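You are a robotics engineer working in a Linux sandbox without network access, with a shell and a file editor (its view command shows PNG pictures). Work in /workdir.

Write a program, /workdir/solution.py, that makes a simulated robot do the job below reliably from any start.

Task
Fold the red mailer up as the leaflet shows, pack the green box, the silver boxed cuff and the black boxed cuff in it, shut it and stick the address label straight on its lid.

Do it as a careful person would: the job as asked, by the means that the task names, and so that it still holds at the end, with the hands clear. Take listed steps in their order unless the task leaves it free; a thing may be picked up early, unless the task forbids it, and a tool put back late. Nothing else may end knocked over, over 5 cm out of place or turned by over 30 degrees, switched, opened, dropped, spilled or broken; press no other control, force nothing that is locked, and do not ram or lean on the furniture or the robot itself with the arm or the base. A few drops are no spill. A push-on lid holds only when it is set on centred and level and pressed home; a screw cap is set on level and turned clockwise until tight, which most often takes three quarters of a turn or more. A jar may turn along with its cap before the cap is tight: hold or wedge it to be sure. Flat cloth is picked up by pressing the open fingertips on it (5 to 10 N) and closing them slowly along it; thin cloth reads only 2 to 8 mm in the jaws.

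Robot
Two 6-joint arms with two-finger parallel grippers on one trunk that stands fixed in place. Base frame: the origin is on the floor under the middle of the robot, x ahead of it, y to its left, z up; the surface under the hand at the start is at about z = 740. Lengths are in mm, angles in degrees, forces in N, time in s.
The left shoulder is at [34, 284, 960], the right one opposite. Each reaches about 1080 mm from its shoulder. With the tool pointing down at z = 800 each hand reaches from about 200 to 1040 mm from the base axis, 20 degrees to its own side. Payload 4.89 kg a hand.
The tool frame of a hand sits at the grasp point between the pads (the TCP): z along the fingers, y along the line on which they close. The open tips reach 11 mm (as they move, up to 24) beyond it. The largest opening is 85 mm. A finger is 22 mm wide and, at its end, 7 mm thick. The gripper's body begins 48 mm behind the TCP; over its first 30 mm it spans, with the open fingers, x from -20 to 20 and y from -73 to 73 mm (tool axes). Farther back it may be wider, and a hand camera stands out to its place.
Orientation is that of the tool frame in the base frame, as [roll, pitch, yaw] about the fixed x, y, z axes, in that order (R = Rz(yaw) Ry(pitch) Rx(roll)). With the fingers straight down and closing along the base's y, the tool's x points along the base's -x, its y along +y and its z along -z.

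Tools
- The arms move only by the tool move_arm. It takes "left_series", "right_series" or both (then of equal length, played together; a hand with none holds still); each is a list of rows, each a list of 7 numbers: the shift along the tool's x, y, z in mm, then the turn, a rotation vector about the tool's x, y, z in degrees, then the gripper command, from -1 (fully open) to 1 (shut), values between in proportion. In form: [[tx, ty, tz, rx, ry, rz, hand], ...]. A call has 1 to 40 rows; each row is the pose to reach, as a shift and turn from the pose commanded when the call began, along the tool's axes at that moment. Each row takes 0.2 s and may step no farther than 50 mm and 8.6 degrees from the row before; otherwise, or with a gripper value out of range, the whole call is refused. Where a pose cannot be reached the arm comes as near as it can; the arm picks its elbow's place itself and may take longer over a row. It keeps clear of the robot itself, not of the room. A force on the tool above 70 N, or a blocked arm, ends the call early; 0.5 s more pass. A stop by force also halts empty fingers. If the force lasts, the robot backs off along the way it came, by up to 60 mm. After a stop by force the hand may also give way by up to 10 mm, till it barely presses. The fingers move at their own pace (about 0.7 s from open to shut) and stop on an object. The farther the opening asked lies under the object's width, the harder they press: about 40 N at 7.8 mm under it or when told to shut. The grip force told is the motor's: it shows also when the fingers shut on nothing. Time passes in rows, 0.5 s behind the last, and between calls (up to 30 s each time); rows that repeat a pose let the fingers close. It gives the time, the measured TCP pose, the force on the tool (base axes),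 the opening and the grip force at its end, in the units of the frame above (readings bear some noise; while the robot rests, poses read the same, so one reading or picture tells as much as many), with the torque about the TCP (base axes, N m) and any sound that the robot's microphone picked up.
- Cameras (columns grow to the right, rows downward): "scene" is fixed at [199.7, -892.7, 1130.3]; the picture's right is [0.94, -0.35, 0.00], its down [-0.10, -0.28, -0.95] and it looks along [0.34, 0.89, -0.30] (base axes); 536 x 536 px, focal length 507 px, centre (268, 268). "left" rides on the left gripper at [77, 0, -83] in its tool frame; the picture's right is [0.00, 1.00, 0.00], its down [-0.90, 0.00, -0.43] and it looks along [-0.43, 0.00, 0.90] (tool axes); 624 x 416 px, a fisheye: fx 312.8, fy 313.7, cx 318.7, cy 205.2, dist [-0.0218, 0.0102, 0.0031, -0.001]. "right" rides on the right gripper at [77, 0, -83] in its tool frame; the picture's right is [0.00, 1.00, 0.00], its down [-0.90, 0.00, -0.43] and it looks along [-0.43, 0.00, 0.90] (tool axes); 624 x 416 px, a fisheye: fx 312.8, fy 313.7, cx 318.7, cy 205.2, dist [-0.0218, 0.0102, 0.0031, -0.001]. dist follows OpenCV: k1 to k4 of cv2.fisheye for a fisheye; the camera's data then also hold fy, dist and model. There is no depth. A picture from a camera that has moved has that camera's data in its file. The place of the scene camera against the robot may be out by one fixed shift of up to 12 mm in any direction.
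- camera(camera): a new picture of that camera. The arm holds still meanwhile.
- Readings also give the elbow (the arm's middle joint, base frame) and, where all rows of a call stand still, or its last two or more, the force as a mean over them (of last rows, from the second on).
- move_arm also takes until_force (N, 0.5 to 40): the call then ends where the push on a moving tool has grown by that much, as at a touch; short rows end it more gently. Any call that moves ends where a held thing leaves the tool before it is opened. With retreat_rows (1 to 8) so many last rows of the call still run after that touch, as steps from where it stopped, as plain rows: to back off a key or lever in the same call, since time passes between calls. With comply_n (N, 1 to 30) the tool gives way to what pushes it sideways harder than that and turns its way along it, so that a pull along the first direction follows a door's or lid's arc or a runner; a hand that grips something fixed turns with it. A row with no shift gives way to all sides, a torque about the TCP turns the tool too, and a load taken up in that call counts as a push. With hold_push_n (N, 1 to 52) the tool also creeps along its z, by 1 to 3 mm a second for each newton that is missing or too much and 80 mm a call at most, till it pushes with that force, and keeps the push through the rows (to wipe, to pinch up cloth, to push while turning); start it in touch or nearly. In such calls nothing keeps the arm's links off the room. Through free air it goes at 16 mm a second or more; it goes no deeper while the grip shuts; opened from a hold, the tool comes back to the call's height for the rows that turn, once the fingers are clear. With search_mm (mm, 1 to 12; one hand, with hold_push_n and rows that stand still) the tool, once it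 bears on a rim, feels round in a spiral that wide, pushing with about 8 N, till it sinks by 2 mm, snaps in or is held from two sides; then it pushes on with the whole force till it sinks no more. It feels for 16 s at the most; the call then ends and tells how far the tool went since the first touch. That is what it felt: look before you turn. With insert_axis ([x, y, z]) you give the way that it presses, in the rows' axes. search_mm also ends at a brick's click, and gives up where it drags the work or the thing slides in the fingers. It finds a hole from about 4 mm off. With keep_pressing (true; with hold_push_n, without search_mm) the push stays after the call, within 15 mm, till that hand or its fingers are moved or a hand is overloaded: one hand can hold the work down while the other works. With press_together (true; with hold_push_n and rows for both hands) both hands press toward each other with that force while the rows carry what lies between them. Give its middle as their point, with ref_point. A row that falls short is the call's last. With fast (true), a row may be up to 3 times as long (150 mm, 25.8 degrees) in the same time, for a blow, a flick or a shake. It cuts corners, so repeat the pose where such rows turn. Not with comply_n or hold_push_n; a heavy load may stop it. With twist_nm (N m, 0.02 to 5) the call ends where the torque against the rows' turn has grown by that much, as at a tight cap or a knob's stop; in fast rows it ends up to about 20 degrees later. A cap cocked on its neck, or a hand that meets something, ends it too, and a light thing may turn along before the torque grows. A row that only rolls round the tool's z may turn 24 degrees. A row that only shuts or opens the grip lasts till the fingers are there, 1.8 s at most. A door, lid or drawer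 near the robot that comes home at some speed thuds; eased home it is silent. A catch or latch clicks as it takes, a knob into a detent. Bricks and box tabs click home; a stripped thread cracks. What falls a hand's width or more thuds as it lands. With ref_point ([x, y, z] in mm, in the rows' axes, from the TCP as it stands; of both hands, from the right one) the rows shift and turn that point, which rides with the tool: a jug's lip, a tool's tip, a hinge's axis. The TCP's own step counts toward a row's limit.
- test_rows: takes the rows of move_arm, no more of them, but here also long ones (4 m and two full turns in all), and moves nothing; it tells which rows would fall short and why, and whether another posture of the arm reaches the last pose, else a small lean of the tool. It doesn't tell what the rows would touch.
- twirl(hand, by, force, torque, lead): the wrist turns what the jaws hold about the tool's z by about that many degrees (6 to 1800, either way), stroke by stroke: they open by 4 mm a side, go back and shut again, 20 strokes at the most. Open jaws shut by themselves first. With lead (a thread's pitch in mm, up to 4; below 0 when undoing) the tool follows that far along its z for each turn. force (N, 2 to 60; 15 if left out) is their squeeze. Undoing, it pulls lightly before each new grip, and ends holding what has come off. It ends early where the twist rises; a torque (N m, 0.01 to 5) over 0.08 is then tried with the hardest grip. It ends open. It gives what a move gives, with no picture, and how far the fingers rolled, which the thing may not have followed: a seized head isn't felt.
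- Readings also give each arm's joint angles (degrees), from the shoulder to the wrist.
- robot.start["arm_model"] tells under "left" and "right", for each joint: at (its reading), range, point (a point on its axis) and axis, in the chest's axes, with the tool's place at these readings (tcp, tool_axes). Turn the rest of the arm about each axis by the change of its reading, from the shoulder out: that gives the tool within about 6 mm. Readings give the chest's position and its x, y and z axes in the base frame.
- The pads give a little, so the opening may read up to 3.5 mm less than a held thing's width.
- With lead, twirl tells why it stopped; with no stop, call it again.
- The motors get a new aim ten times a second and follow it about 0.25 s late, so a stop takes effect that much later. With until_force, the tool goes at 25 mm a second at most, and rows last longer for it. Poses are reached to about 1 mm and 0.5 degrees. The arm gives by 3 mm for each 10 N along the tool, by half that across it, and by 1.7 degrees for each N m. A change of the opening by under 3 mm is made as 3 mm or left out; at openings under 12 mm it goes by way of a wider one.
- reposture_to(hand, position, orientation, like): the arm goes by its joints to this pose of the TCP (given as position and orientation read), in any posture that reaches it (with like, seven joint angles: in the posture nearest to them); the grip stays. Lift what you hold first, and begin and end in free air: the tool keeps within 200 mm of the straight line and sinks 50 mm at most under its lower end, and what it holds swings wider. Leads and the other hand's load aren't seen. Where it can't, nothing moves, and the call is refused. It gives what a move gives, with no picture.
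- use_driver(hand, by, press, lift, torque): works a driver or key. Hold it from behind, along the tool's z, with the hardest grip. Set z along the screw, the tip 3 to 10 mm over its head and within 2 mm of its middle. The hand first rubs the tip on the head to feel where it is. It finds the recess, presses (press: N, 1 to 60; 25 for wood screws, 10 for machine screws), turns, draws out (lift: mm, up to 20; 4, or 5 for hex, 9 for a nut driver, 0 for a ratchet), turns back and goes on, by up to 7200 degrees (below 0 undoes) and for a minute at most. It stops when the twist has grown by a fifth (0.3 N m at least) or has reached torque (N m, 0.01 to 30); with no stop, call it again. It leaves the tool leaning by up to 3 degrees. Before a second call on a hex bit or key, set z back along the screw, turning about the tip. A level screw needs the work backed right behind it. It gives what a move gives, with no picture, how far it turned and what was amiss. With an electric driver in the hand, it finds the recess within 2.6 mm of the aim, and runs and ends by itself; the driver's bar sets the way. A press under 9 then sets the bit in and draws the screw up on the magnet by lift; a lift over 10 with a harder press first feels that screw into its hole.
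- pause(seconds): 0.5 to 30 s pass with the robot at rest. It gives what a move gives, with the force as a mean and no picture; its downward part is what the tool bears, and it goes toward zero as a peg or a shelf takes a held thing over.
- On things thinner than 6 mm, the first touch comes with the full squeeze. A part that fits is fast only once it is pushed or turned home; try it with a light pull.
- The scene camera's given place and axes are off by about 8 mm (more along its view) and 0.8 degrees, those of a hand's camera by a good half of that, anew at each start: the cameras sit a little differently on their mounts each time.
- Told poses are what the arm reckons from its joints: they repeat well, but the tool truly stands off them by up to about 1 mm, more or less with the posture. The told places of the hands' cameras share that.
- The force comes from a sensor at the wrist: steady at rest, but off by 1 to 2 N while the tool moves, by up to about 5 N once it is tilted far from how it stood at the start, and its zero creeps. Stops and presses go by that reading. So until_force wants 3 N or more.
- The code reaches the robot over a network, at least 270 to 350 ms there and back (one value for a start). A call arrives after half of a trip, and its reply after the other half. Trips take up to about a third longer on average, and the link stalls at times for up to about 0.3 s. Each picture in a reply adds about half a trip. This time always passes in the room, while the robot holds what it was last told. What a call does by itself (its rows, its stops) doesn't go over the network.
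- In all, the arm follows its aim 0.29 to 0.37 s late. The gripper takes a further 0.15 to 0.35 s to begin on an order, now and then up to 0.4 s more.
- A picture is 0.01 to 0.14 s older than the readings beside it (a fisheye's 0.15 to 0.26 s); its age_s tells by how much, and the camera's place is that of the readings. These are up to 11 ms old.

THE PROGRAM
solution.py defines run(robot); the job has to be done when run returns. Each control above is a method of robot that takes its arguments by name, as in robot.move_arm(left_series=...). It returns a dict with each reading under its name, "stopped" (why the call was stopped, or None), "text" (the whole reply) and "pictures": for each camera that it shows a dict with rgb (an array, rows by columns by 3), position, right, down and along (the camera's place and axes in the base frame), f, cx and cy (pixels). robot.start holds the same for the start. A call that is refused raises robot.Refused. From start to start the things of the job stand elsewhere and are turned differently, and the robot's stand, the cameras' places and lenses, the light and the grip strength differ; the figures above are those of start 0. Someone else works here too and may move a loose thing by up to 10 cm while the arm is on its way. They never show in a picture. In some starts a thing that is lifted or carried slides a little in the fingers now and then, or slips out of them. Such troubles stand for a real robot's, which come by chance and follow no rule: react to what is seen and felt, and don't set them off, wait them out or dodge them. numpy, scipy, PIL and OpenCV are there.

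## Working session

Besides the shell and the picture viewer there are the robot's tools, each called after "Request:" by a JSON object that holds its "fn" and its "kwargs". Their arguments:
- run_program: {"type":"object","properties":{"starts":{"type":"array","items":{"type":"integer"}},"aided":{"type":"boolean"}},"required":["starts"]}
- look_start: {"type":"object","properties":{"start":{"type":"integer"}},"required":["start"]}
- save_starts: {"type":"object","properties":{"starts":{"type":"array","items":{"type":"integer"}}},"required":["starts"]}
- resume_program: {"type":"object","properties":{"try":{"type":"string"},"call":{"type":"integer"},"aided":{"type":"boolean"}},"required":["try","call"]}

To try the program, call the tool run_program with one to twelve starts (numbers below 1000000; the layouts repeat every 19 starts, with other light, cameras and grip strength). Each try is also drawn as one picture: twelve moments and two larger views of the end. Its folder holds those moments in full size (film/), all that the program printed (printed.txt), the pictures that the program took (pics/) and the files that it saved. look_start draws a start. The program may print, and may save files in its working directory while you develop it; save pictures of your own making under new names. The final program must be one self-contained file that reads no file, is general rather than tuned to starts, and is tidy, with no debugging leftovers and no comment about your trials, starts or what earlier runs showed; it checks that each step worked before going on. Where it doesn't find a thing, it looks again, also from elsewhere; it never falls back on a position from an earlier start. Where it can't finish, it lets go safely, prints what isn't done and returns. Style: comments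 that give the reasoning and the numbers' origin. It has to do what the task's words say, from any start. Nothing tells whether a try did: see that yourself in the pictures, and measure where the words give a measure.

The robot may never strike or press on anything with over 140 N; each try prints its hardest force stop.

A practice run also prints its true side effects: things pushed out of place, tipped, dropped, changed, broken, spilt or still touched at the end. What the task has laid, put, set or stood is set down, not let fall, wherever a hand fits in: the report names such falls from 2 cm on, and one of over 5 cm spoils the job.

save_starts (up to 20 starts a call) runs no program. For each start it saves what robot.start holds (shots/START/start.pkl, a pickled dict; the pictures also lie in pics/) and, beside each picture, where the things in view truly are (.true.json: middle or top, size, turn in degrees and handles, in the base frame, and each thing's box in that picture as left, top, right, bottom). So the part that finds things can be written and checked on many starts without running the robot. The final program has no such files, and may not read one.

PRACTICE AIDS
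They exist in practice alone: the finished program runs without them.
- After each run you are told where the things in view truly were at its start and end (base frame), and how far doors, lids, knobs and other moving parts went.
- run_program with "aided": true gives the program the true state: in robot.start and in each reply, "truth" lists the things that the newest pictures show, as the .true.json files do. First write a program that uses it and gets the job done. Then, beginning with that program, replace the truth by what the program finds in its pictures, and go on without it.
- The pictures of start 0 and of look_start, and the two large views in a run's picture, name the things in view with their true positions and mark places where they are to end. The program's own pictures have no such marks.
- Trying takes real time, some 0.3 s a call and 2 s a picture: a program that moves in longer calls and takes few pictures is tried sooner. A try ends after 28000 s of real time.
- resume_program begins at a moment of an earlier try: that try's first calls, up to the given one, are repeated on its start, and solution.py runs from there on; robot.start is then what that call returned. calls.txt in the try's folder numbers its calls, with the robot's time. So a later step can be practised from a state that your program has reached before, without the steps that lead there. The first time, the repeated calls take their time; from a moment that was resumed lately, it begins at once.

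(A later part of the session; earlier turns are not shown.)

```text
truly, parts that move: red mailer right inner wall turns from 90 (shut) to 0 (open) degrees: 0 at the start, 0 to 110.7 on the way, 85.5 at the end; red mailer left lid wing turns from 90 (shut) to 0 (open) degrees: 0 at the start, 0 to 168.2 on the way, 89.3 at the end; red mailer right wall top turns from 90 (shut) to 0 (open) degrees: 0 at the start, 0 to 94.8 on the way, 94 at the end; red mailer left back ear turns from 90 (shut) to 0 (open) degrees: 0 at the start, -39.1 to 165.3 on the way, 89.6 at the end; red mailer right outer wall turns from 90 (shut) to 0 (open) degrees: -0 at the start, -0 to 90.3 on the way, 89.7 at the end; red mailer right front ear turns from 90 (shut) to 0 (open) degrees: -0 at the start, -78.8 to 166.4 on the way, 89.6 at the end; red mailer left inner wall turns from 90 (shut) to 0 (open) degrees: 0 at the start, 0 to 109 on the way, 86.7 at the end; red mailer left wall top turns from 90 (shut) to 0 (open) degrees: 0 at the start, 0 to 99.1 on the way, 92.8 at the end
The mailer is folded, packed, shut and labelled.

start 127: the program ran to its end; ended at 1155 s after 629 calls; force stops 0; side effects: none; picture: runs/123_start127/film.png
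truly, at the start (base frame, mm): red mailer middle [466.0, 92.0, 741.0], turned -99.0 degrees; green box middle [406.0, 416.0, 751.0], turned -115.0 degrees; red mailer inside top [469.0, 92.0, 743.0], turned -99.0 degrees; boxed cuff middle [611.0, -147.0, 774.0], turned -9.0 degrees; boxed cuff middle [808.0, -237.0, 774.0], turned -97.0 degrees; address label middle [641.0, 377.0, 815.0], turned -109.0 degrees; red mailer left inner wall middle [504.0, 327.0, 741.0], turned to 0.0 degrees (shut 90.0, open 0.0); red mailer left wall top middle [497.0, 285.0, 741.0], turned to 0.0 degrees (shut 90.0, open 0.0); red mailer right lid wing middle [652.0, -72.0, 741.0], turned to 0.0 degrees (shut 90.0, open 0.0); red mailer left outer wall middle [490.0, 243.0, 741.0], turned to -0.0 degrees (shut 90.0, open 0.0); label feeder middle [672.0, 366.0, 777.0], turned -109.0 degrees; red mailer right back ear middle [546.0, -63.0, 741.0], turned to 0.0 degrees (shut 90.0, open 0.0); red mailer left front ear middle [385.0, 247.0, 741.0], turned to -0.0 degrees (shut 90.0, open 0.0); red mailer left back ear middle [591.0, 214.0, 741.0], turned to 0.0 degrees (shut 90.0, open 0.0); red mailer right wall top middle [434.0, -101.0, 741.0], turned to 0.0 degrees (shut 90.0, open 0.0); red mailer lid middle [673.0, 58.0, 741.0], turned to -0.0 degrees (shut 90.0, open 0.0)
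truly, at the end (base frame, mm): address label middle [509.0, -100.0, 820.0], turned -89.0 degrees; red mailer right wall top middle [512.0, -187.0, 820.0], turned to 94.3 degrees (shut 90.0, open 0.0); red mailer lid middle [509.0, -76.0, 818.0], turned to 91.5 degrees (shut 90.0, open 0.0); red mailer right lid wing middle [513.0, -179.0, 788.0], turned to 89.7 degrees (shut 90.0, open 0.0); red mailer right inner wall middle [511.0, -183.0, 781.0], turned to 85.2 degrees (shut 90.0, open 0.0); red mailer right outer wall middle [512.0, -190.0, 781.0], turned to 89.7 degrees (shut 90.0, open 0.0); red mailer back wall middle [574.0, -74.0, 781.0], turned to 90.6 degrees (shut 90.0, open 0.0); red mailer tuck flap middle [445.0, -78.0, 780.0], turned to 88.2 degrees (shut 90.0, open 0.0); red mailer front wall middle [441.0, -79.0, 781.0], turned to 89.4 degrees (shut 90.0, open 0.0); red mailer left wall top middle [505.0, 34.0, 820.0], turned to 92.8 degrees (shut 90.0, open 0.0); red mailer left lid wing middle [507.0, 26.0, 788.0], turned to 89.3 degrees (shut 90.0, open 0.0); red mailer left inner wall middle [505.0, 30.0, 781.0], turned to 86.7 degrees (shut 90.0, open 0.0); red mailer left outer wall middle [505.0, 37.0, 781.0], turned to 89.7 degrees (shut 90.0, open 0.0); label feeder middle [672.0, 366.0, 777.0], turned -109.0 degrees
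truly, parts that move: red mailer left inner wall turns from 90 (shut) to 0 (open) degrees: 0 at the start, 0 to 105.5 on the way, 86.7 at the end; red mailer left wall top turns from 90 (shut) to 0 (open) degrees: 0 at the start, 0 to 99.1 on the way, 92.8 at the end; red mailer right lid wing turns from 90 (shut) to 0 (open) degrees: 0 at the start, -19.7 to 171.3 on the way, 89.7 at the end; red mailer left outer wall turns from 90 (shut) to 0 (open) degrees: -0 at the start, -0 to 90.3 on the way, 89.7 at the end; red mailer right back ear turns from 90 (shut) to 0 (open) degrees: 0 at the start, -78.8 to 160.3 on the way, 89.6 at the end; red mailer left front ear turns from 90 (shut) to 0 (open) degrees: -0 at the start, -78.8 to 164.3 on the way, 89.6 at the end; red mailer left back ear turns from 90 (shut) to 0 (open) degrees: 0 at the start, -78.8 to 165.5 on the way, 89.6 at the end; red mailer right wall top turns from 90 (shut) to 0 (open) degrees: 0 at the start, 0 to 94.8 on the way, 94.3 at the end
The mailer is folded, packed, shut and labelled.

start 128: the program ran to its end; ended at 1217 s after 681 calls; force stops 0; side effects: none; picture: runs/123_start128/film.png
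truly, at the start (base frame, mm): red mailer middle [434.0, 114.0, 741.0], turned -101.0 degrees; green box middle [336.0, 371.0, 751.0], turned -71.0 degrees; red mailer inside top [438.0, 113.0, 743.0], turned -101.0 degrees; boxed cuff middle [572.0, -170.0, 774.0], turned 127.0 degrees; boxed cuff middle [528.0, -321.0, 774.0], turned -136.0 degrees; address label middle [628.0, 382.0, 815.0], turned -79.0 degrees; label feeder middle [660.0, 388.0, 777.0], turned -79.0 degrees; red mailer right back ear middle [509.0, -44.0, 741.0], turned to 0.0 degrees (shut 90.0, open 0.0); red mailer right lid wing middle [614.0, -57.0, 741.0], turned to 0.0 degrees (shut 90.0, open 0.0); red mailer right inner wall middle [387.0, -120.0, 741.0], turned to 0.0 degrees (shut 90.0, open 0.0); red mailer right wall top middle [395.0, -78.0, 741.0], turned to 0.0 degrees (shut 90.0, open 0.0); red mailer right outer wall middle [404.0, -36.0, 741.0], turned to -0.0 degrees (shut 90.0, open 0.0); red mailer left inner wall middle [480.0, 347.0, 741.0], turned to 0.0 degrees (shut 90.0, open 0.0); red mailer left back ear middle [564.0, 231.0, 741.0], turned to 0.0 degrees (shut 90.0, open 0.0); red mailer left lid wing middle [666.0, 202.0, 741.0], turned to 0.0 degrees (shut 90.0, open 0.0); red mailer left wall top middle [472.0, 306.0, 741.0], turned to 0.0 degrees (shut 90.0, open 0.0)
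truly, at the end (base frame, mm): address label middle [507.0, -100.0, 820.0], turned -92.0 degrees; red mailer right wall top middle [506.0, -186.0, 820.0], turned to 93.0 degrees (shut 90.0, open 0.0); red mailer lid middle [510.0, -76.0, 818.0], turned to 91.5 degrees (shut 90.0, open 0.0); red mailer right lid wing middle [508.0, -178.0, 788.0], turned to 89.3 degrees (shut 90.0, open 0.0); red mailer right inner wall middle [506.0, -182.0, 781.0], turned to 86.5 degrees (shut 90.0, open 0.0); red mailer right outer wall middle [506.0, -189.0, 781.0], turned to 89.7 degrees (shut 90.0, open 0.0); red mailer back wall middle [575.0, -78.0, 781.0], turned to 90.6 degrees (shut 90.0, open 0.0); red mailer tuck flap middle [446.0, -74.0, 780.0], turned to 88.2 degrees (shut 90.0, open 0.0); red mailer front wall middle [442.0, -73.0, 781.0], turned to 89.4 degrees (shut 90.0, open 0.0); red mailer left wall top middle [513.0, 35.0, 820.0], turned to 92.9 degrees (shut 90.0, open 0.0); red mailer left lid wing middle [514.0, 25.0, 788.0], turned to 91.7 degrees (shut 90.0, open 0.0); red mailer left inner wall middle [513.0, 31.0, 781.0], turned to 86.6 degrees (shut 90.0, open 0.0); red mailer left outer wall middle [513.0, 38.0, 781.0], turned to 89.7 degrees (shut 90.0, open 0.0); label feeder middle [660.0, 388.0, 777.0], turned -79.0 degrees
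truly, parts that move: red mailer right back ear turns from 90 (shut) to 0 (open) degrees: 0 at the start, -78.8 to 159 on the way, 89.6 at the end; red mailer right lid wing turns from 90 (shut) to 0 (open) degrees: 0 at the start, -19.8 to 169.2 on the way, 89.3 at the end; red mailer right inner wall turns from 90 (shut) to 0 (open) degrees: 0 at the start, 0 to 110.7 on the way, 86.5 at the end; red mailer right wall top turns from 90 (shut) to 0 (open) degrees: 0 at the start, 0 to 94.9 on the way, 93 at the end; red mailer right outer wall turns from 90 (shut) to 0 (open) degrees: -0 at the start, -0 to 90.3 on the way, 89.7 at the end; red mailer left inner wall turns from 90 (shut) to 0 (open) degrees: 0 at the start, 0 to 103 on the way, 86.6 at the end; red mailer left back ear turns from 90 (shut) to 0 (open) degrees: 0 at the start, -78.8 to 166.6 on the way, 89.6 at the end; red mailer left lid wing turns from 90 (shut) to 0 (open) degrees: 0 at the start, 0 to 169.7 on the way, 91.7 at the end
The mailer is folded, packed, shut and labelled.

start 129: the program ran to its end; ended at 1171 s after 663 calls; force stops 0; side effects: none; picture: runs/123_start129/film.png
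truly, at the start (base frame, mm): red mailer middle [425.0, 14.0, 741.0], turned -80.0 degrees; green box middle [415.0, 380.0, 751.0], turned -72.0 degrees; red mailer inside top [429.0, 15.0, 743.0], turned -80.0 degrees; boxed cuff middle [689.0, -419.0, 774.0], turned 96.0 degrees; boxed cuff middle [712.0, -228.0, 774.0], turned -119.0 degrees; address label middle [648.0, 276.0, 815.0], turned -69.0 degrees; label feeder middle [679.0, 288.0, 777.0], turned -69.0 degrees; red mailer left lid wing middle [609.0, 181.0, 741.0], turned to 0.0 degrees (shut 90.0, open 0.0); red mailer left back ear middle [503.0, 171.0, 741.0], turned to 0.0 degrees (shut 90.0, open 0.0); red mailer lid middle [632.0, 52.0, 741.0], turned to -0.0 degrees (shut 90.0, open 0.0); red mailer tuck flap middle [732.0, 70.0, 741.0], turned to -0.0 degrees (shut 90.0, open 0.0); red mailer back wall middle [530.0, 33.0, 741.0], turned to -0.0 degrees (shut 90.0, open 0.0); red mailer right inner wall middle [468.0, -220.0, 741.0], turned to 0.0 degrees (shut 90.0, open 0.0); red mailer left outer wall middle [398.0, 164.0, 741.0], turned to -0.0 degrees (shut 90.0, open 0.0); red mailer left wall top middle [390.0, 207.0, 741.0], turned to 0.0 degrees (shut 90.0, open 0.0); red mailer left inner wall middle [383.0, 248.0, 741.0], turned to 0.0 degrees (shut 90.0, open 0.0)
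truly, at the end (base frame, mm): address label middle [506.0, -102.0, 820.0], turned -93.0 degrees; red mailer right wall top middle [508.0, -188.0, 820.0], turned to 94.4 degrees (shut 90.0, open 0.0); red mailer lid middle [508.0, -78.0, 818.0], turned to 91.5 degrees (shut 90.0, open 0.0); red mailer right lid wing middle [510.0, -180.0, 788.0], turned to 89.3 degrees (shut 90.0, open 0.0); red mailer right inner wall middle [508.0, -184.0, 781.0], turned to 85.1 degrees (shut 90.0, open 0.0); red mailer right outer wall middle [508.0, -191.0, 781.0], turned to 89.7 degrees (shut 90.0, open 0.0); red mailer back wall middle [574.0, -78.0, 781.0], turned to 90.6 degrees (shut 90.0, open 0.0); red mailer tuck flap middle [444.0, -78.0, 780.0], turned to 88.2 degrees (shut 90.0, open 0.0); red mailer front wall middle [441.0, -78.0, 781.0], turned to 89.4 degrees (shut 90.0, open 0.0); red mailer left wall top middle [507.0, 32.0, 820.0], turned to 92.3 degrees (shut 90.0, open 0.0); red mailer left lid wing middle [509.0, 23.0, 788.0], turned to 91.4 degrees (shut 90.0, open 0.0); red mailer left inner wall middle [507.0, 29.0, 781.0], turned to 87.2 degrees (shut 90.0, open 0.0); red mailer left outer wall middle [507.0, 36.0, 781.0], turned to 89.7 degrees (shut 90.0, open 0.0); label feeder middle [679.0, 288.0, 777.0], turned -69.0 degrees
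truly, parts that move: red mailer left lid wing turns from 90 (shut) to 0 (open) degrees: 0 at the start, -0.2 to 169.4 on the way, 91.4 at the end; red mailer left back ear turns from 90 (shut) to 0 (open) degrees: 0 at the start, -39 to 163.9 on the way, 89.6 at the end; red mailer lid turns from 90 (shut) to 0 (open) degrees: -0 at the start, -58.9 to 91.5 on the way, 91.5 at the end; red mailer tuck flap turns from 90 (shut) to 0 (open) degrees: -0 at the start, -0 to 115.9 on the way, 88.2 at the end; red mailer back wall turns from 90 (shut) to 0 (open) degrees: -0 at the start, -0 to 161.6 on the way, 90.6 at the end; red mailer right inner wall turns from 90 (shut) to 0 (open) degrees: 0 at the start, 0 to 110.7 on the way, 85.1 at the end; red mailer left outer wall turns from 90 (shut) to 0 (open) degrees: -0 at the start, -0 to 90.3 on the way, 89.7 at the end; red mailer left wall top turns from 90 (shut) to 0 (open) degrees: 0 at the start, 0 to 98.6 on the way, 92.3 at the end
The mailer is folded, packed, shut and labelled.

start 130: the program ran to its end; ended at 1230 s after 681 calls; force stops 1, the hardest at 70 N; side effects: none; picture: runs/123_start130/film.png
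truly, at the start (base frame, mm): red mailer middle [520.0, 25.0, 741.0], turned -84.0 degrees; green box middle [539.0, 394.0, 751.0], turned -62.0 degrees; red mailer inside top [524.0, 25.0, 743.0], turned -84.0 degrees; boxed cuff middle [827.0, -272.0, 774.0], turned 99.0 degrees; boxed cuff middle [610.0, -350.0, 774.0], turned -69.0 degrees; address label middle [749.0, 339.0, 815.0], turned -126.0 degrees; label feeder middle [776.0, 319.0, 777.0], turned -126.0 degrees; red mailer left lid wing middle [714.0, 179.0, 741.0], turned to 0.0 degrees (shut 90.0, open 0.0); red mailer left back ear middle [608.0, 176.0, 741.0], turned to 0.0 degrees (shut 90.0, open 0.0); red mailer left inner wall middle [493.0, 261.0, 741.0], turned to 0.0 degrees (shut 90.0, open 0.0); red mailer right inner wall middle [546.0, -212.0, 741.0], turned to 0.0 degrees (shut 90.0, open 0.0); red mailer left wall top middle [498.0, 219.0, 741.0], turned to 0.0 degrees (shut 90.0, open 0.0); red mailer right wall top middle [541.0, -170.0, 741.0], turned to 0.0 degrees (shut 90.0, open 0.0); red mailer left outer wall middle [503.0, 177.0, 741.0], turned to -0.0 degrees (shut 90.0, open 0.0); red mailer right outer wall middle [536.0, -127.0, 741.0], turned to -0.0 degrees (shut 90.0, open 0.0); red mailer right back ear middle [639.0, -103.0, 741.0], turned to 0.0 degrees (shut 90.0, open 0.0)
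truly, at the end (base frame, mm): address label middle [506.0, -100.0, 820.0], turned -90.0 degrees; red mailer right wall top middle [507.0, -186.0, 820.0], turned to 93.7 degrees (shut 90.0, open 0.0); red mailer lid middle [507.0, -76.0, 818.0], turned to 91.5 degrees (shut 90.0, open 0.0); red mailer right lid wing middle [508.0, -178.0, 788.0], turned to 89.3 degrees (shut 90.0, open 0.0); red mailer right inner wall middle [507.0, -182.0, 781.0], turned to 85.8 degrees (shut 90.0, open 0.0); red mailer right outer wall middle [507.0, -189.0, 781.0], turned to 89.7 degrees (shut 90.0, open 0.0); red mailer back wall middle [573.0, -76.0, 781.0], turned to 90.6 degrees (shut 90.0, open 0.0); red mailer tuck flap middle [443.0, -76.0, 780.0], turned to 88.2 degrees (shut 90.0, open 0.0); red mailer front wall middle [440.0, -76.0, 781.0], turned to 89.4 degrees (shut 90.0, open 0.0); red mailer left wall top middle [506.0, 34.0, 820.0], turned to 91.8 degrees (shut 90.0, open 0.0); red mailer left lid wing middle [508.0, 26.0, 788.0], turned to 89.3 degrees (shut 90.0, open 0.0); red mailer left inner wall middle [506.0, 30.0, 781.0], turned to 87.7 degrees (shut 90.0, open 0.0); red mailer left outer wall middle [506.0, 38.0, 781.0], turned to 89.7 degrees (shut 90.0, open 0.0); label feeder middle [776.0, 319.0, 777.0], turned -126.0 degrees
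truly, parts that move: red mailer left lid wing turns from 90 (shut) to 0 (open) degrees: 0 at the start, 0 to 167.3 on the way, 89.3 at the end; red mailer left back ear turns from 90 (shut) to 0 (open) degrees: 0 at the start, -78.8 to 163.6 on the way, 89.6 at the end; red mailer left inner wall turns from 90 (shut) to 0 (open) degrees: 0 at the start, 0 to 103.7 on the way, 87.7 at the end; red mailer right inner wall turns from 90 (shut) to 0 (open) degrees: 0 at the start, 0 to 110.6 on the way, 85.8 at the end; red mailer left wall top turns from 90 (shut) to 0 (open) degrees: 0 at the start, 0 to 98.7 on the way, 91.8 at the end; red mailer right wall top turns from 90 (shut) to 0 (open) degrees: 0 at the start, 0 to 94.8 on the way, 93.7 at the end; red mailer left outer wall turns from 90 (shut) to 0 (open) degrees: -0 at the start, -0 to 90.3 on the way, 89.7 at the end; red mailer right outer wall turns from 90 (shut) to 0 (open) degrees: -0 at the start, -0 to 90.3 on the way, 89.7 at the end
fold_side: stopped in row 7 (left hand): the force on the tool passed its limit at 70 N (the readings are from after the stop); the commanded pose is now the measured one
The mailer is folded, packed, shut and labelled.

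start 131: the program ran to its end; ended at 1158 s after 644 calls; force stops 0; side effects: none; picture: runs/123_start131/film.png
truly, at the start (base frame, mm): red mailer middle [439.0, 121.0, 741.0], turned -74.0 degrees; green box middle [465.0, 478.0, 751.0], turned -92.0 degrees; red mailer inside top [442.0, 122.0, 743.0], turned -74.0 degrees; boxed cuff middle [627.0, -159.0, 774.0], turned 122.0 degrees; boxed cuff middle [600.0, -274.0, 774.0], turned 5.0 degrees; address label middle [663.0, 391.0, 815.0], turned -80.0 degrees; red mailer right back ear middle [578.0, 15.0, 741.0], turned to 0.0 degrees (shut 90.0, open 0.0); red mailer right inner wall middle [505.0, -108.0, 741.0], turned to 0.0 degrees (shut 90.0, open 0.0); red mailer right lid wing middle [678.0, 53.0, 741.0], turned to 0.0 degrees (shut 90.0, open 0.0); red mailer right wall top middle [493.0, -68.0, 741.0], turned to 0.0 degrees (shut 90.0, open 0.0); red mailer right outer wall middle [481.0, -26.0, 741.0], turned to -0.0 degrees (shut 90.0, open 0.0); label feeder middle [695.0, 396.0, 777.0], turned -80.0 degrees; red mailer left lid wing middle [604.0, 306.0, 741.0], turned to 0.0 degrees (shut 90.0, open 0.0); red mailer left back ear middle [500.0, 284.0, 741.0], turned to 0.0 degrees (shut 90.0, open 0.0); red mailer back wall middle [540.0, 150.0, 741.0], turned to -0.0 degrees (shut 90.0, open 0.0); red mailer lid middle [641.0, 179.0, 741.0], turned to -0.0 degrees (shut 90.0, open 0.0)
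truly, at the end (base frame, mm): address label middle [505.0, -102.0, 820.0], turned -91.0 degrees; red mailer right wall top middle [506.0, -188.0, 820.0], turned to 93.9 degrees (shut 90.0, open 0.0); red mailer lid middle [506.0, -77.0, 818.0], turned to 91.5 degrees (shut 90.0, open 0.0); red mailer right lid wing middle [507.0, -179.0, 788.0], turned to 89.9 degrees (shut 90.0, open 0.0); red mailer right inner wall middle [506.0, -184.0, 781.0], turned to 85.6 degrees (shut 90.0, open 0.0); red mailer right outer wall middle [506.0, -191.0, 781.0], turned to 89.7 degrees (shut 90.0, open 0.0); red mailer back wall middle [571.0, -77.0, 781.0], turned to 90.6 degrees (shut 90.0, open 0.0); red mailer tuck flap middle [441.0, -78.0, 780.0], turned to 88.2 degrees (shut 90.0, open 0.0); red mailer front wall middle [438.0, -78.0, 781.0], turned to 89.4 degrees (shut 90.0, open 0.0); red mailer left wall top middle [504.0, 33.0, 820.0], turned to 92.6 degrees (shut 90.0, open 0.0); red mailer left lid wing middle [506.0, 25.0, 788.0], turned to 89.3 degrees (shut 90.0, open 0.0); red mailer left inner wall middle [504.0, 29.0, 781.0], turned to 86.9 degrees (shut 90.0, open 0.0); red mailer left outer wall middle [504.0, 36.0, 781.0], turned to 89.7 degrees (shut 90.0, open 0.0); label feeder middle [695.0, 396.0, 777.0], turned -80.0 degrees
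truly, parts that move: red mailer right back ear turns from 90 (shut) to 0 (open) degrees: 0 at the start, -78.8 to 161 on the way, 89.6 at the end; red mailer right inner wall turns from 90 (shut) to 0 (open) degrees: 0 at the start, 0 to 111 on the way, 85.6 at the end; red mailer right lid wing turns from 90 (shut) to 0 (open) degrees: 0 at the start, -19.6 to 170.6 on the way, 89.9 at the end; red mailer right wall top turns from 90 (shut) to 0 (open) degrees: 0 at the start, 0 to 94.8 on the way, 93.9 at the end; red mailer right outer wall turns from 90 (shut) to 0 (open) degrees: -0 at the start, -0 to 90.3 on the way, 89.7 at the end; red mailer left lid wing turns from 90 (shut) to 0 (open) degrees: 0 at the start, 0 to 167.3 on the way, 89.3 at the end; red mailer left back ear turns from 90 (shut) to 0 (open) degrees: 0 at the start, -78.8 to 162.4 on the way, 89.6 at the end; red mailer back wall turns from 90 (shut) to 0 (open) degrees: -0 at the start, -0 to 162.4 on the way, 90.6 at the end
The mailer is folded, packed, shut and labelled.

start 132: the program ran to its end; ended at 1241 s after 680 calls; force stops 1, the hardest at 70 N; side effects: none; picture: runs/123_start132/film.png
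truly, at the start (base frame, mm): red mailer middle [345.0, -6.0, 741.0], turned -101.0 degrees; green box middle [335.0, 355.0, 751.0], turned -29.0 degrees; red mailer inside top [349.0, -7.0, 743.0], turned -101.0 degrees; boxed cuff middle [375.0, -322.0, 774.0], turned -151.0 degrees; boxed cuff middle [647.0, -252.0, 774.0], turned -124.0 degrees; address label middle [548.0, 310.0, 815.0], turned -88.0 degrees; red mailer right lid wing middle [525.0, -177.0, 741.0], turned to 0.0 degrees (shut 90.0, open 0.0); red mailer right back ear middle [420.0, -164.0, 741.0], turned to 0.0 degrees (shut 90.0, open 0.0); label feeder middle [581.0, 312.0, 777.0], turned -88.0 degrees; red mailer lid middle [551.0, -48.0, 741.0], turned to -0.0 degrees (shut 90.0, open 0.0); red mailer tuck flap middle [650.0, -68.0, 741.0], turned to -0.0 degrees (shut 90.0, open 0.0); red mailer back wall middle [449.0, -27.0, 741.0], turned to -0.0 degrees (shut 90.0, open 0.0); red mailer right wall top middle [306.0, -198.0, 741.0], turned to 0.0 degrees (shut 90.0, open 0.0); red mailer right outer wall middle [314.0, -156.0, 741.0], turned to -0.0 degrees (shut 90.0, open 0.0); red mailer right inner wall middle [297.0, -239.0, 741.0], turned to 0.0 degrees (shut 90.0, open 0.0); red mailer left lid wing middle [577.0, 81.0, 741.0], turned to 0.0 degrees (shut 90.0, open 0.0)
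truly, at the end (base frame, mm): address label middle [500.0, -98.0, 820.0], turned -88.0 degrees; red mailer right wall top middle [503.0, -185.0, 820.0], turned to 93.0 degrees (shut 90.0, open 0.0); red mailer lid middle [500.0, -74.0, 818.0], turned to 91.5 degrees (shut 90.0, open 0.0); red mailer right lid wing middle [504.0, -177.0, 788.0], turned to 89.3 degrees (shut 90.0, open 0.0); red mailer right inner wall middle [503.0, -181.0, 781.0], turned to 86.5 degrees (shut 90.0, open 0.0); red mailer right outer wall middle [503.0, -188.0, 781.0], turned to 89.7 degrees (shut 90.0, open 0.0); red mailer back wall middle [565.0, -72.0, 781.0], turned to 90.6 degrees (shut 90.0, open 0.0); red mailer tuck flap middle [436.0, -76.0, 780.0], turned to 88.2 degrees (shut 90.0, open 0.0); red mailer front wall middle [432.0, -77.0, 781.0], turned to 89.4 degrees (shut 90.0, open 0.0); red mailer left wall top middle [496.0, 36.0, 820.0], turned to 92.7 degrees (shut 90.0, open 0.0); red mailer left lid wing middle [498.0, 28.0, 788.0], turned to 89.3 degrees (shut 90.0, open 0.0); red mailer left inner wall middle [496.0, 32.0, 781.0], turned to 86.8 degrees (shut 90.0, open 0.0); red mailer left outer wall middle [496.0, 39.0, 781.0], turned to 89.7 degrees (shut 90.0, open 0.0); label feeder middle [580.0, 312.0, 777.0], turned -88.0 degrees; mailer leaflet middle [891.0, 62.0, 873.0], turned -88.0 degrees
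truly, parts that move: red mailer right lid wing turns from 90 (shut) to 0 (open) degrees: 0 at the start, -20.1 to 168.1 on the way, 89.3 at the end; red mailer right back ear turns from 90 (shut) to 0 (open) degrees: 0 at the start, -78.8 to 158.2 on the way, 89.6 at the end; red mailer lid turns from 90 (shut) to 0 (open) degrees: -0 at the start, -60.7 to 91.5 on the way, 91.5 at the end; red mailer tuck flap turns from 90 (shut) to 0 (open) degrees: -0 at the start, -0 to 111.7 on the way, 88.2 at the end; red mailer back wall turns from 90 (shut) to 0 (open) degrees: -0 at the start, -0 to 162.4 on the way, 90.6 at the end; red mailer right wall top turns from 90 (shut) to 0 (open) degrees: 0 at the start, 0 to 94.9 on the way, 93 at the end; red mailer right outer wall turns from 90 (shut) to 0 (open) degrees: -0 at the start, -0 to 90.3 on the way, 89.7 at the end; red mailer right inner wall turns from 90 (shut) to 0 (open) degrees: 0 at the start, 0 to 110.9 on the way, 86.5 at the end
raise_front: stopped in row 37 (right hand): the force on the tool passed its limit at 70 N (the readings are from after the stop); the commanded pose is now the measured one
raise_front: creases out of place: {'front': 61}
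The mailer is folded, packed, shut and labelled.

start 133: the program ran to its end; ended at 1161 s after 661 calls; force stops 0; side effects: none; picture: runs/123_start133/film.png
truly, at the start (base frame, mm): red mailer middle [531.0, -30.0, 741.0], turned -89.0 degrees; green box middle [397.0, 284.0, 751.0], turned -23.0 degrees; red mailer inside top [535.0, -30.0, 743.0], turned -89.0 degrees; boxed cuff middle [547.0, -377.0, 774.0], turned 65.0 degrees; boxed cuff middle [730.0, -280.0, 774.0], turned -57.0 degrees; address label middle [614.0, 281.0, 815.0], turned -61.0 degrees; label feeder middle [643.0, 297.0, 777.0], turned -61.0 degrees; red mailer left inner wall middle [525.0, 208.0, 741.0], turned to 0.0 degrees (shut 90.0, open 0.0); red mailer left wall top middle [526.0, 166.0, 741.0], turned to 0.0 degrees (shut 90.0, open 0.0); red mailer right back ear middle [639.0, -168.0, 741.0], turned to 0.0 degrees (shut 90.0, open 0.0); red mailer right wall top middle [536.0, -226.0, 741.0], turned to 0.0 degrees (shut 90.0, open 0.0); red mailer right inner wall middle [537.0, -268.0, 741.0], turned to 0.0 degrees (shut 90.0, open 0.0); red mailer right lid wing middle [745.0, -157.0, 741.0], turned to 0.0 degrees (shut 90.0, open 0.0); red mailer left outer wall middle [527.0, 123.0, 741.0], turned to -0.0 degrees (shut 90.0, open 0.0); red mailer left back ear middle [632.0, 113.0, 741.0], turned to 0.0 degrees (shut 90.0, open 0.0); red mailer right outer wall middle [535.0, -183.0, 741.0], turned to -0.0 degrees (shut 90.0, open 0.0)
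truly, at the end (base frame, mm): address label middle [509.0, -99.0, 820.0], turned -89.0 degrees; red mailer right wall top middle [510.0, -185.0, 820.0], turned to 93.1 degrees (shut 90.0, open 0.0); red mailer lid middle [509.0, -75.0, 818.0], turned to 91.5 degrees (shut 90.0, open 0.0); red mailer right lid wing middle [511.0, -177.0, 788.0], turned to 89.3 degrees (shut 90.0, open 0.0); red mailer right inner wall middle [510.0, -181.0, 781.0], turned to 86.4 degrees (shut 90.0, open 0.0); red mailer right outer wall middle [510.0, -189.0, 781.0], turned to 89.7 degrees (shut 90.0, open 0.0); red mailer back wall middle [575.0, -74.0, 781.0], turned to 90.6 degrees (shut 90.0, open 0.0); red mailer tuck flap middle [445.0, -76.0, 780.0], turned to 88.2 degrees (shut 90.0, open 0.0); red mailer front wall middle [442.0, -76.0, 781.0], turned to 89.4 degrees (shut 90.0, open 0.0); red mailer left wall top middle [507.0, 35.0, 820.0], turned to 92.7 degrees (shut 90.0, open 0.0); red mailer left lid wing middle [509.0, 27.0, 788.0], turned to 89.3 degrees (shut 90.0, open 0.0); red mailer left inner wall middle [507.0, 31.0, 781.0], turned to 86.8 degrees (shut 90.0, open 0.0); red mailer left outer wall middle [507.0, 38.0, 781.0], turned to 89.7 degrees (shut 90.0, open 0.0); label feeder middle [643.0, 297.0, 777.0], turned -61.0 degrees
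truly, parts that move: red mailer left inner wall turns from 90 (shut) to 0 (open) degrees: 0 at the start, 0 to 107.3 on the way, 86.8 at the end; red mailer left wall top turns from 90 (shut) to 0 (open) degrees: 0 at the start, 0 to 99.1 on the way, 92.7 at the end; red mailer right back ear turns from 90 (shut) to 0 (open) degrees: 0 at the start, -78.8 to 160.6 on the way, 89.6 at the end; red mailer right wall top turns from 90 (shut) to 0 (open) degrees: 0 at the start, 0 to 94.9 on the way, 93.1 at the end; red mailer right inner wall turns from 90 (shut) to 0 (open) degrees: 0 at the start, 0 to 110.7 on the way, 86.4 at the end; red mailer right lid wing turns from 90 (shut) to 0 (open) degrees: 0 at the start, -20 to 170.5 on the way, 89.3 at the end; red mailer left outer wall turns from 90 (shut) to 0 (open) degrees: -0 at the start, -0.1 to 90.3 on the way, 89.7 at the end; red mailer left back ear turns from 90 (shut) to 0 (open) degrees: 0 at the start, -78.8 to 166.4 on the way, 89.6 at the end
The mailer is folded, packed, shut and labelled.

start 134: the program ran to its end; ended at 1326 s after 705 calls; force stops 0; side effects: none; picture: runs/123_start134/film.png
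truly, at the start (base frame, mm): red mailer middle [424.0, 39.0, 741.0], turned -77.0 degrees; green box middle [359.0, 463.0, 751.0], turned -70.0 degrees; red mailer inside top [428.0, 40.0, 743.0], turned -77.0 degrees; boxed cuff middle [636.0, -336.0, 774.0], turned 158.0 degrees; boxed cuff middle [782.0, -178.0, 774.0], turned 49.0 degrees; address label middle [703.0, 359.0, 815.0], turned -117.0 degrees; label feeder middle [732.0, 344.0, 777.0], turned -117.0 degrees; red mailer right inner wall middle [478.0, -192.0, 741.0], turned to 0.0 degrees (shut 90.0, open 0.0); red mailer right wall top middle [469.0, -151.0, 741.0], turned to 0.0 degrees (shut 90.0, open 0.0); red mailer right outer wall middle [459.0, -110.0, 741.0], turned to -0.0 degrees (shut 90.0, open 0.0); red mailer right back ear middle [558.0, -73.0, 741.0], turned to 0.0 degrees (shut 90.0, open 0.0); red mailer left lid wing middle [599.0, 216.0, 741.0], turned to 0.0 degrees (shut 90.0, open 0.0); red mailer right front ear middle [354.0, -121.0, 741.0], turned to -0.0 degrees (shut 90.0, open 0.0); red mailer right lid wing middle [659.0, -41.0, 741.0], turned to 0.0 degrees (shut 90.0, open 0.0); red mailer left back ear middle [494.0, 200.0, 741.0], turned to 0.0 degrees (shut 90.0, open 0.0); red mailer back wall middle [528.0, 64.0, 741.0], turned to -0.0 degrees (shut 90.0, open 0.0)
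truly, at the end (base frame, mm): red mailer middle [511.0, -75.0, 741.0], turned -90.0 degrees; address label middle [511.0, -99.0, 820.0], turned -90.0 degrees; red mailer right wall top middle [511.0, -185.0, 820.0], turned to 93.0 degrees (shut 90.0, open 0.0); red mailer lid middle [512.0, -75.0, 818.0], turned to 91.5 degrees (shut 90.0, open 0.0); red mailer right lid wing middle [513.0, -177.0, 788.0], turned to 89.3 degrees (shut 90.0, open 0.0); red mailer right inner wall middle [511.0, -181.0, 781.0], turned to 86.5 degrees (shut 90.0, open 0.0); red mailer right outer wall middle [511.0, -189.0, 781.0], turned to 89.7 degrees (shut 90.0, open 0.0); red mailer back wall middle [577.0, -75.0, 781.0], turned to 90.6 degrees (shut 90.0, open 0.0); red mailer tuck flap middle [447.0, -75.0, 780.0], turned to 88.2 degrees (shut 90.0, open 0.0); red mailer front wall middle [444.0, -75.0, 781.0], turned to 89.4 degrees (shut 90.0, open 0.0); red mailer left wall top middle [511.0, 35.0, 820.0], turned to 92.6 degrees (shut 90.0, open 0.0); red mailer left lid wing middle [513.0, 25.0, 788.0], turned to 92.9 degrees (shut 90.0, open 0.0); red mailer left inner wall middle [511.0, 31.0, 781.0], turned to 86.8 degrees (shut 90.0, open 0.0); red mailer left outer wall middle [511.0, 39.0, 781.0], turned to 89.7 degrees (shut 90.0, open 0.0); label feeder middle [732.0, 344.0, 777.0], turned -117.0 degrees
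truly, parts that move: red mailer right inner wall turns from 90 (shut) to 0 (open) degrees: 0 at the start, 0 to 110.7 on the way, 86.5 at the end; red mailer right wall top turns from 90 (shut) to 0 (open) degrees: 0 at the start, -0.1 to 94.8 on the way, 93 at the end; red mailer right outer wall turns from 90 (shut) to 0 (open) degrees: -0 at the start, -0 to 90.3 on the way, 89.7 at the end; red mailer right back ear turns from 90 (shut) to 0 (open) degrees: 0 at the start, -78.8 to 159 on the way, 89.6 at the end; red mailer left lid wing turns from 90 (shut) to 0 (open) degrees: 0 at the start, 0 to 169 on the way, 92.9 at the end; red mailer right front ear turns from 90 (shut) to 0 (open) degrees: -0 at the start, -78.8 to 164.5 on the way, 89.6 at the end; red mailer right lid wing turns from 90 (shut) to 0 (open) degrees: 0 at the start, -19.6 to 169.6 on the way, 89.3 at the end; red mailer left back ear turns from 90 (shut) to 0 (open) degrees: 0 at the start, -78.8 to 164.4 on the way, 89.6 at the end
fold_wing: creases out of place: {'left wing': 69}
The mailer is folded, packed, shut and labelled.

start 135: the program ran to its end; ended at 439 s after 309 calls; force stops 0; side effects: none; picture: runs/123_start135/film.png
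truly, at the start (base frame, mm): red mailer middle [436.0, -102.0, 741.0], turned -70.0 degrees; green box middle [417.0, 234.0, 751.0], turned 124.0 degrees; red mailer inside top [440.0, -100.0, 743.0], turned -70.0 degrees; boxed cuff middle [640.0, -328.0, 774.0], turned 163.0 degrees; boxed cuff middle [443.0, -432.0, 774.0], turned 160.0 degrees; address label middle [572.0, 269.0, 815.0], turned -91.0 degrees; label feeder middle [605.0, 269.0, 777.0], turned -91.0 degrees; red mailer left lid wing middle [589.0, 95.0, 741.0], turned to 0.0 degrees (shut 90.0, open 0.0); red mailer right inner wall middle [518.0, -325.0, 741.0], turned to 0.0 degrees (shut 90.0, open 0.0); red mailer right wall top middle [504.0, -286.0, 741.0], turned to 0.0 degrees (shut 90.0, open 0.0); red mailer left back ear middle [486.0, 66.0, 741.0], turned to 0.0 degrees (shut 90.0, open 0.0); red mailer lid middle [634.0, -29.0, 741.0], turned to -0.0 degrees (shut 90.0, open 0.0); red mailer tuck flap middle [728.0, 5.0, 741.0], turned to -0.0 degrees (shut 90.0, open 0.0); red mailer right outer wall middle [489.0, -245.0, 741.0], turned to -0.0 degrees (shut 90.0, open 0.0); red mailer right back ear middle [583.0, -197.0, 741.0], turned to 0.0 degrees (shut 90.0, open 0.0); red mailer back wall middle [536.0, -65.0, 741.0], turned to -0.0 degrees (shut 90.0, open 0.0)
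truly, at the end (base frame, mm): red mailer middle [498.0, -181.0, 742.0], turned -90.0 degrees; green box middle [417.0, 234.0, 751.0], turned 124.0 degrees; red mailer inside top [502.0, -181.0, 743.0], turned -90.0 degrees; boxed cuff middle [692.0, -629.0, 774.0], turned -180.0 degrees; boxed cuff middle [540.0, -631.0, 774.0], turned 180.0 degrees; address label middle [572.0, 269.0, 815.0], turned -91.0 degrees; red mailer right lid wing middle [614.0, -313.0, 872.0], turned to 0.4 degrees (shut 90.0, open 0.0); red mailer left lid wing middle [616.0, -49.0, 871.0], turned to 0.0 degrees (shut 90.0, open 0.0); red mailer tuck flap middle [677.0, -182.0, 951.0], turned to 0.1 degrees (shut 90.0, open 0.0); red mailer lid middle [615.0, -181.0, 871.0], turned to -29.5 degrees (shut 90.0, open 0.0); red mailer right back ear middle [587.0, -315.0, 777.0], turned to -36.7 degrees (shut 90.0, open 0.0); red mailer left back ear middle [587.0, -46.0, 777.0], turned to -33.7 degrees (shut 90.0, open 0.0); red mailer right outer wall middle [497.0, -334.0, 742.0], turned to 0.0 degrees (shut 90.0, open 0.0); red mailer right wall top middle [497.0, -377.0, 742.0], turned to -0.0 degrees (shut 90.0, open 0.0); red mailer left wall top middle [499.0, 15.0, 741.0], turned to -0.0 degrees (shut 90.0, open 0.0); red mailer left outer wall middle [499.0, -28.0, 741.0], turned to 0.0 degrees (shut 90.0, open 0.0)
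truly, parts that move: red mailer left lid wing turns from 90 (shut) to 0 (open) degrees: 0 at the start, 0 to 0 on the way, 0 at the end; red mailer right inner wall turns from 90 (shut) to 0 (open) degrees: 0 at the start, 0 to 0 on the way, 0 at the end; red mailer right wall top turns from 90 (shut) to 0 (open) degrees: 0 at the start, 0 to 0 on the way, -0 at the end; red mailer left back ear turns from 90 (shut) to 0 (open) degrees: 0 at the start, -78.8 to 0 on the way, -33.7 at the end; red mailer lid turns from 90 (shut) to 0 (open) degrees: -0 at the start, -60.2 to -0 on the way, -29.5 at the end; red mailer tuck flap turns from 90 (shut) to 0 (open) degrees: -0 at the start, -0 to 0.1 on the way, 0.1 at the end; red mailer right outer wall turns from 90 (shut) to 0 (open) degrees: -0 at the start, -0 to -0 on the way, 0 at the end; red mailer right back ear turns from 90 (shut) to 0 (open) degrees: 0 at the start, -78.8 to 0 on the way, -36.7 at the end
raise_front: the left hand missed the card
raise_front: creases out of place: {'front': 0}
raise_front: the left hand missed the card
raise_front: creases out of place: {'front': 0}
raise_front: the left hand missed the card
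raise_front: creases out of place: {'front': 0}
Stopped: raise_front does not succeed. Not done: fold the mailer, pack it, shut it, stick the label on.
```

```bash
cd /workdir; d=runs/123_start135; ls $d; ls $d/pics | wc -l; sed -n '100,200p' $d/calls.txt | awk '{printf "%s:%s:%s ", $1,$2,substr($4,1,1)}'; echo; ls $d/pics/*.png | sed 's/.*\///' | tr '\n' ' ' | cut -c1-2200
```

```text
calls.txt
film
film.png
pics
printed.txt
solution.py
198
100:140.7:m 101:142.8:m 102:143.1:c 103:143.5:c 104:143.9:c 105:146.9:m 106:148.6:m 107:149.9:m 108:151.9:m 109:152.1:c 110:152.6:c 111:153.0:c 112:156.2:m 113:156.5:c 114:156.9:c 115:157.4:c 116:160.3:m 117:160.6:c 118:161.1:c 119:161.5:c 120:163.6:m 121:165.3:m 122:167.6:m 123:167.8:c 124:168.3:c 125:168.7:c 126:172.7:m 127:174.4:m 128:180.4:m 129:183.4:m 130:186.3:m 131:188.8:m 132:191.6:m 133:192.7:m 134:196.4:m 135:196.7:c 136:197.1:c 137:197.5:c 138:206.1:m 139:206.4:c 140:206.9:c 141:207.3:c 142:209.6:m 143:211.3:m 144:213.0:m 145:214.3:m 146:216.4:m 147:216.8:c 148:217.2:c 149:217.6:c 150:220.9:m 151:222.1:m 152:222.3:c 153:222.8:c 154:223.2:c 155:225.3:m 156:227.0:m 157:229.1:m 158:229.4:c 159:229.8:c 160:230.3:c 161:231.9:m 162:233.4:m 163:235.1:m 164:236.4:m 165:237.5:m 166:238.7:m 167:239.8:m 168:240.9:m 169:242.0:m 170:243.2:m 171:244.3:m 172:245.4:m 173:246.5:m 174:247.6:m 175:248.8:m 176:249.9:m 177:251.0:m 178:252.1:m 179:253.2:m 180:254.3:m 181:255.9:m 182:257.2:m 183:258.5:m 184:260.1:m 185:261.4:m 186:262.5:m 187:263.7:m 188:264.8:m 189:265.9:m 190:267.0:m 191:268.2:m 192:269.4:m 193:270.5:m 194:271.6:m 195:272.7:m 196:273.9:m 197:275.0:m 198:276.1:m 199:277.2:m 200:278.3:m 
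000_left.png 000_right.png 000_scene.png 001_scene.png 002_left.png 003_right.png 005_left.png 006_right.png 009_left.png 010_right.png 013_left.png 014_right.png 016_left.png 017_right.png 020_right.png 023_right.png 024_right.png 028_right.png 032_right.png 035_right.png 039_right.png 043_right.png 046_right.png 049_right.png 052_right.png 056_right.png 067_right.png 072_right.png 076_right.png 088_right.png 092_scene.png 093_left.png 094_right.png 097_scene.png 098_left.png 099_right.png 104_scene.png 105_left.png 106_right.png 123_scene.png 124_left.png 125_right.png 131_scene.png 132_left.png 133_right.png 135_scene.png 136_left.png 137_right.png 139_scene.png 140_left.png 141_right.png 145_scene.png 146_left.png 147_right.png 159_scene.png 160_left.png 161_right.png 163_scene.png 164_left.png 165_right.png 171_scene.png 172_left.png 173_right.png 176_scene.png 177_left.png 178_right.png 182_scene.png 183_left.png 184_right.png 261_scene.png 262_left.png 263_right.png 272_scene.png 273_left.png 274_right.png 277_scene.png 278_left.png 279_right.png 283_scene.png 284_left.png 285_right.png 293_scene.png 294_left.png 295_right.png 303_scene.png 304_left.png 305_right.png 308_scene.png 309_left.png 310_right.png 314_scene.png 315_left.png 316_right.png 324_scene.png 325_left.png 326_right.png 334_scene.png 335_left.png 336_right.png 
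```

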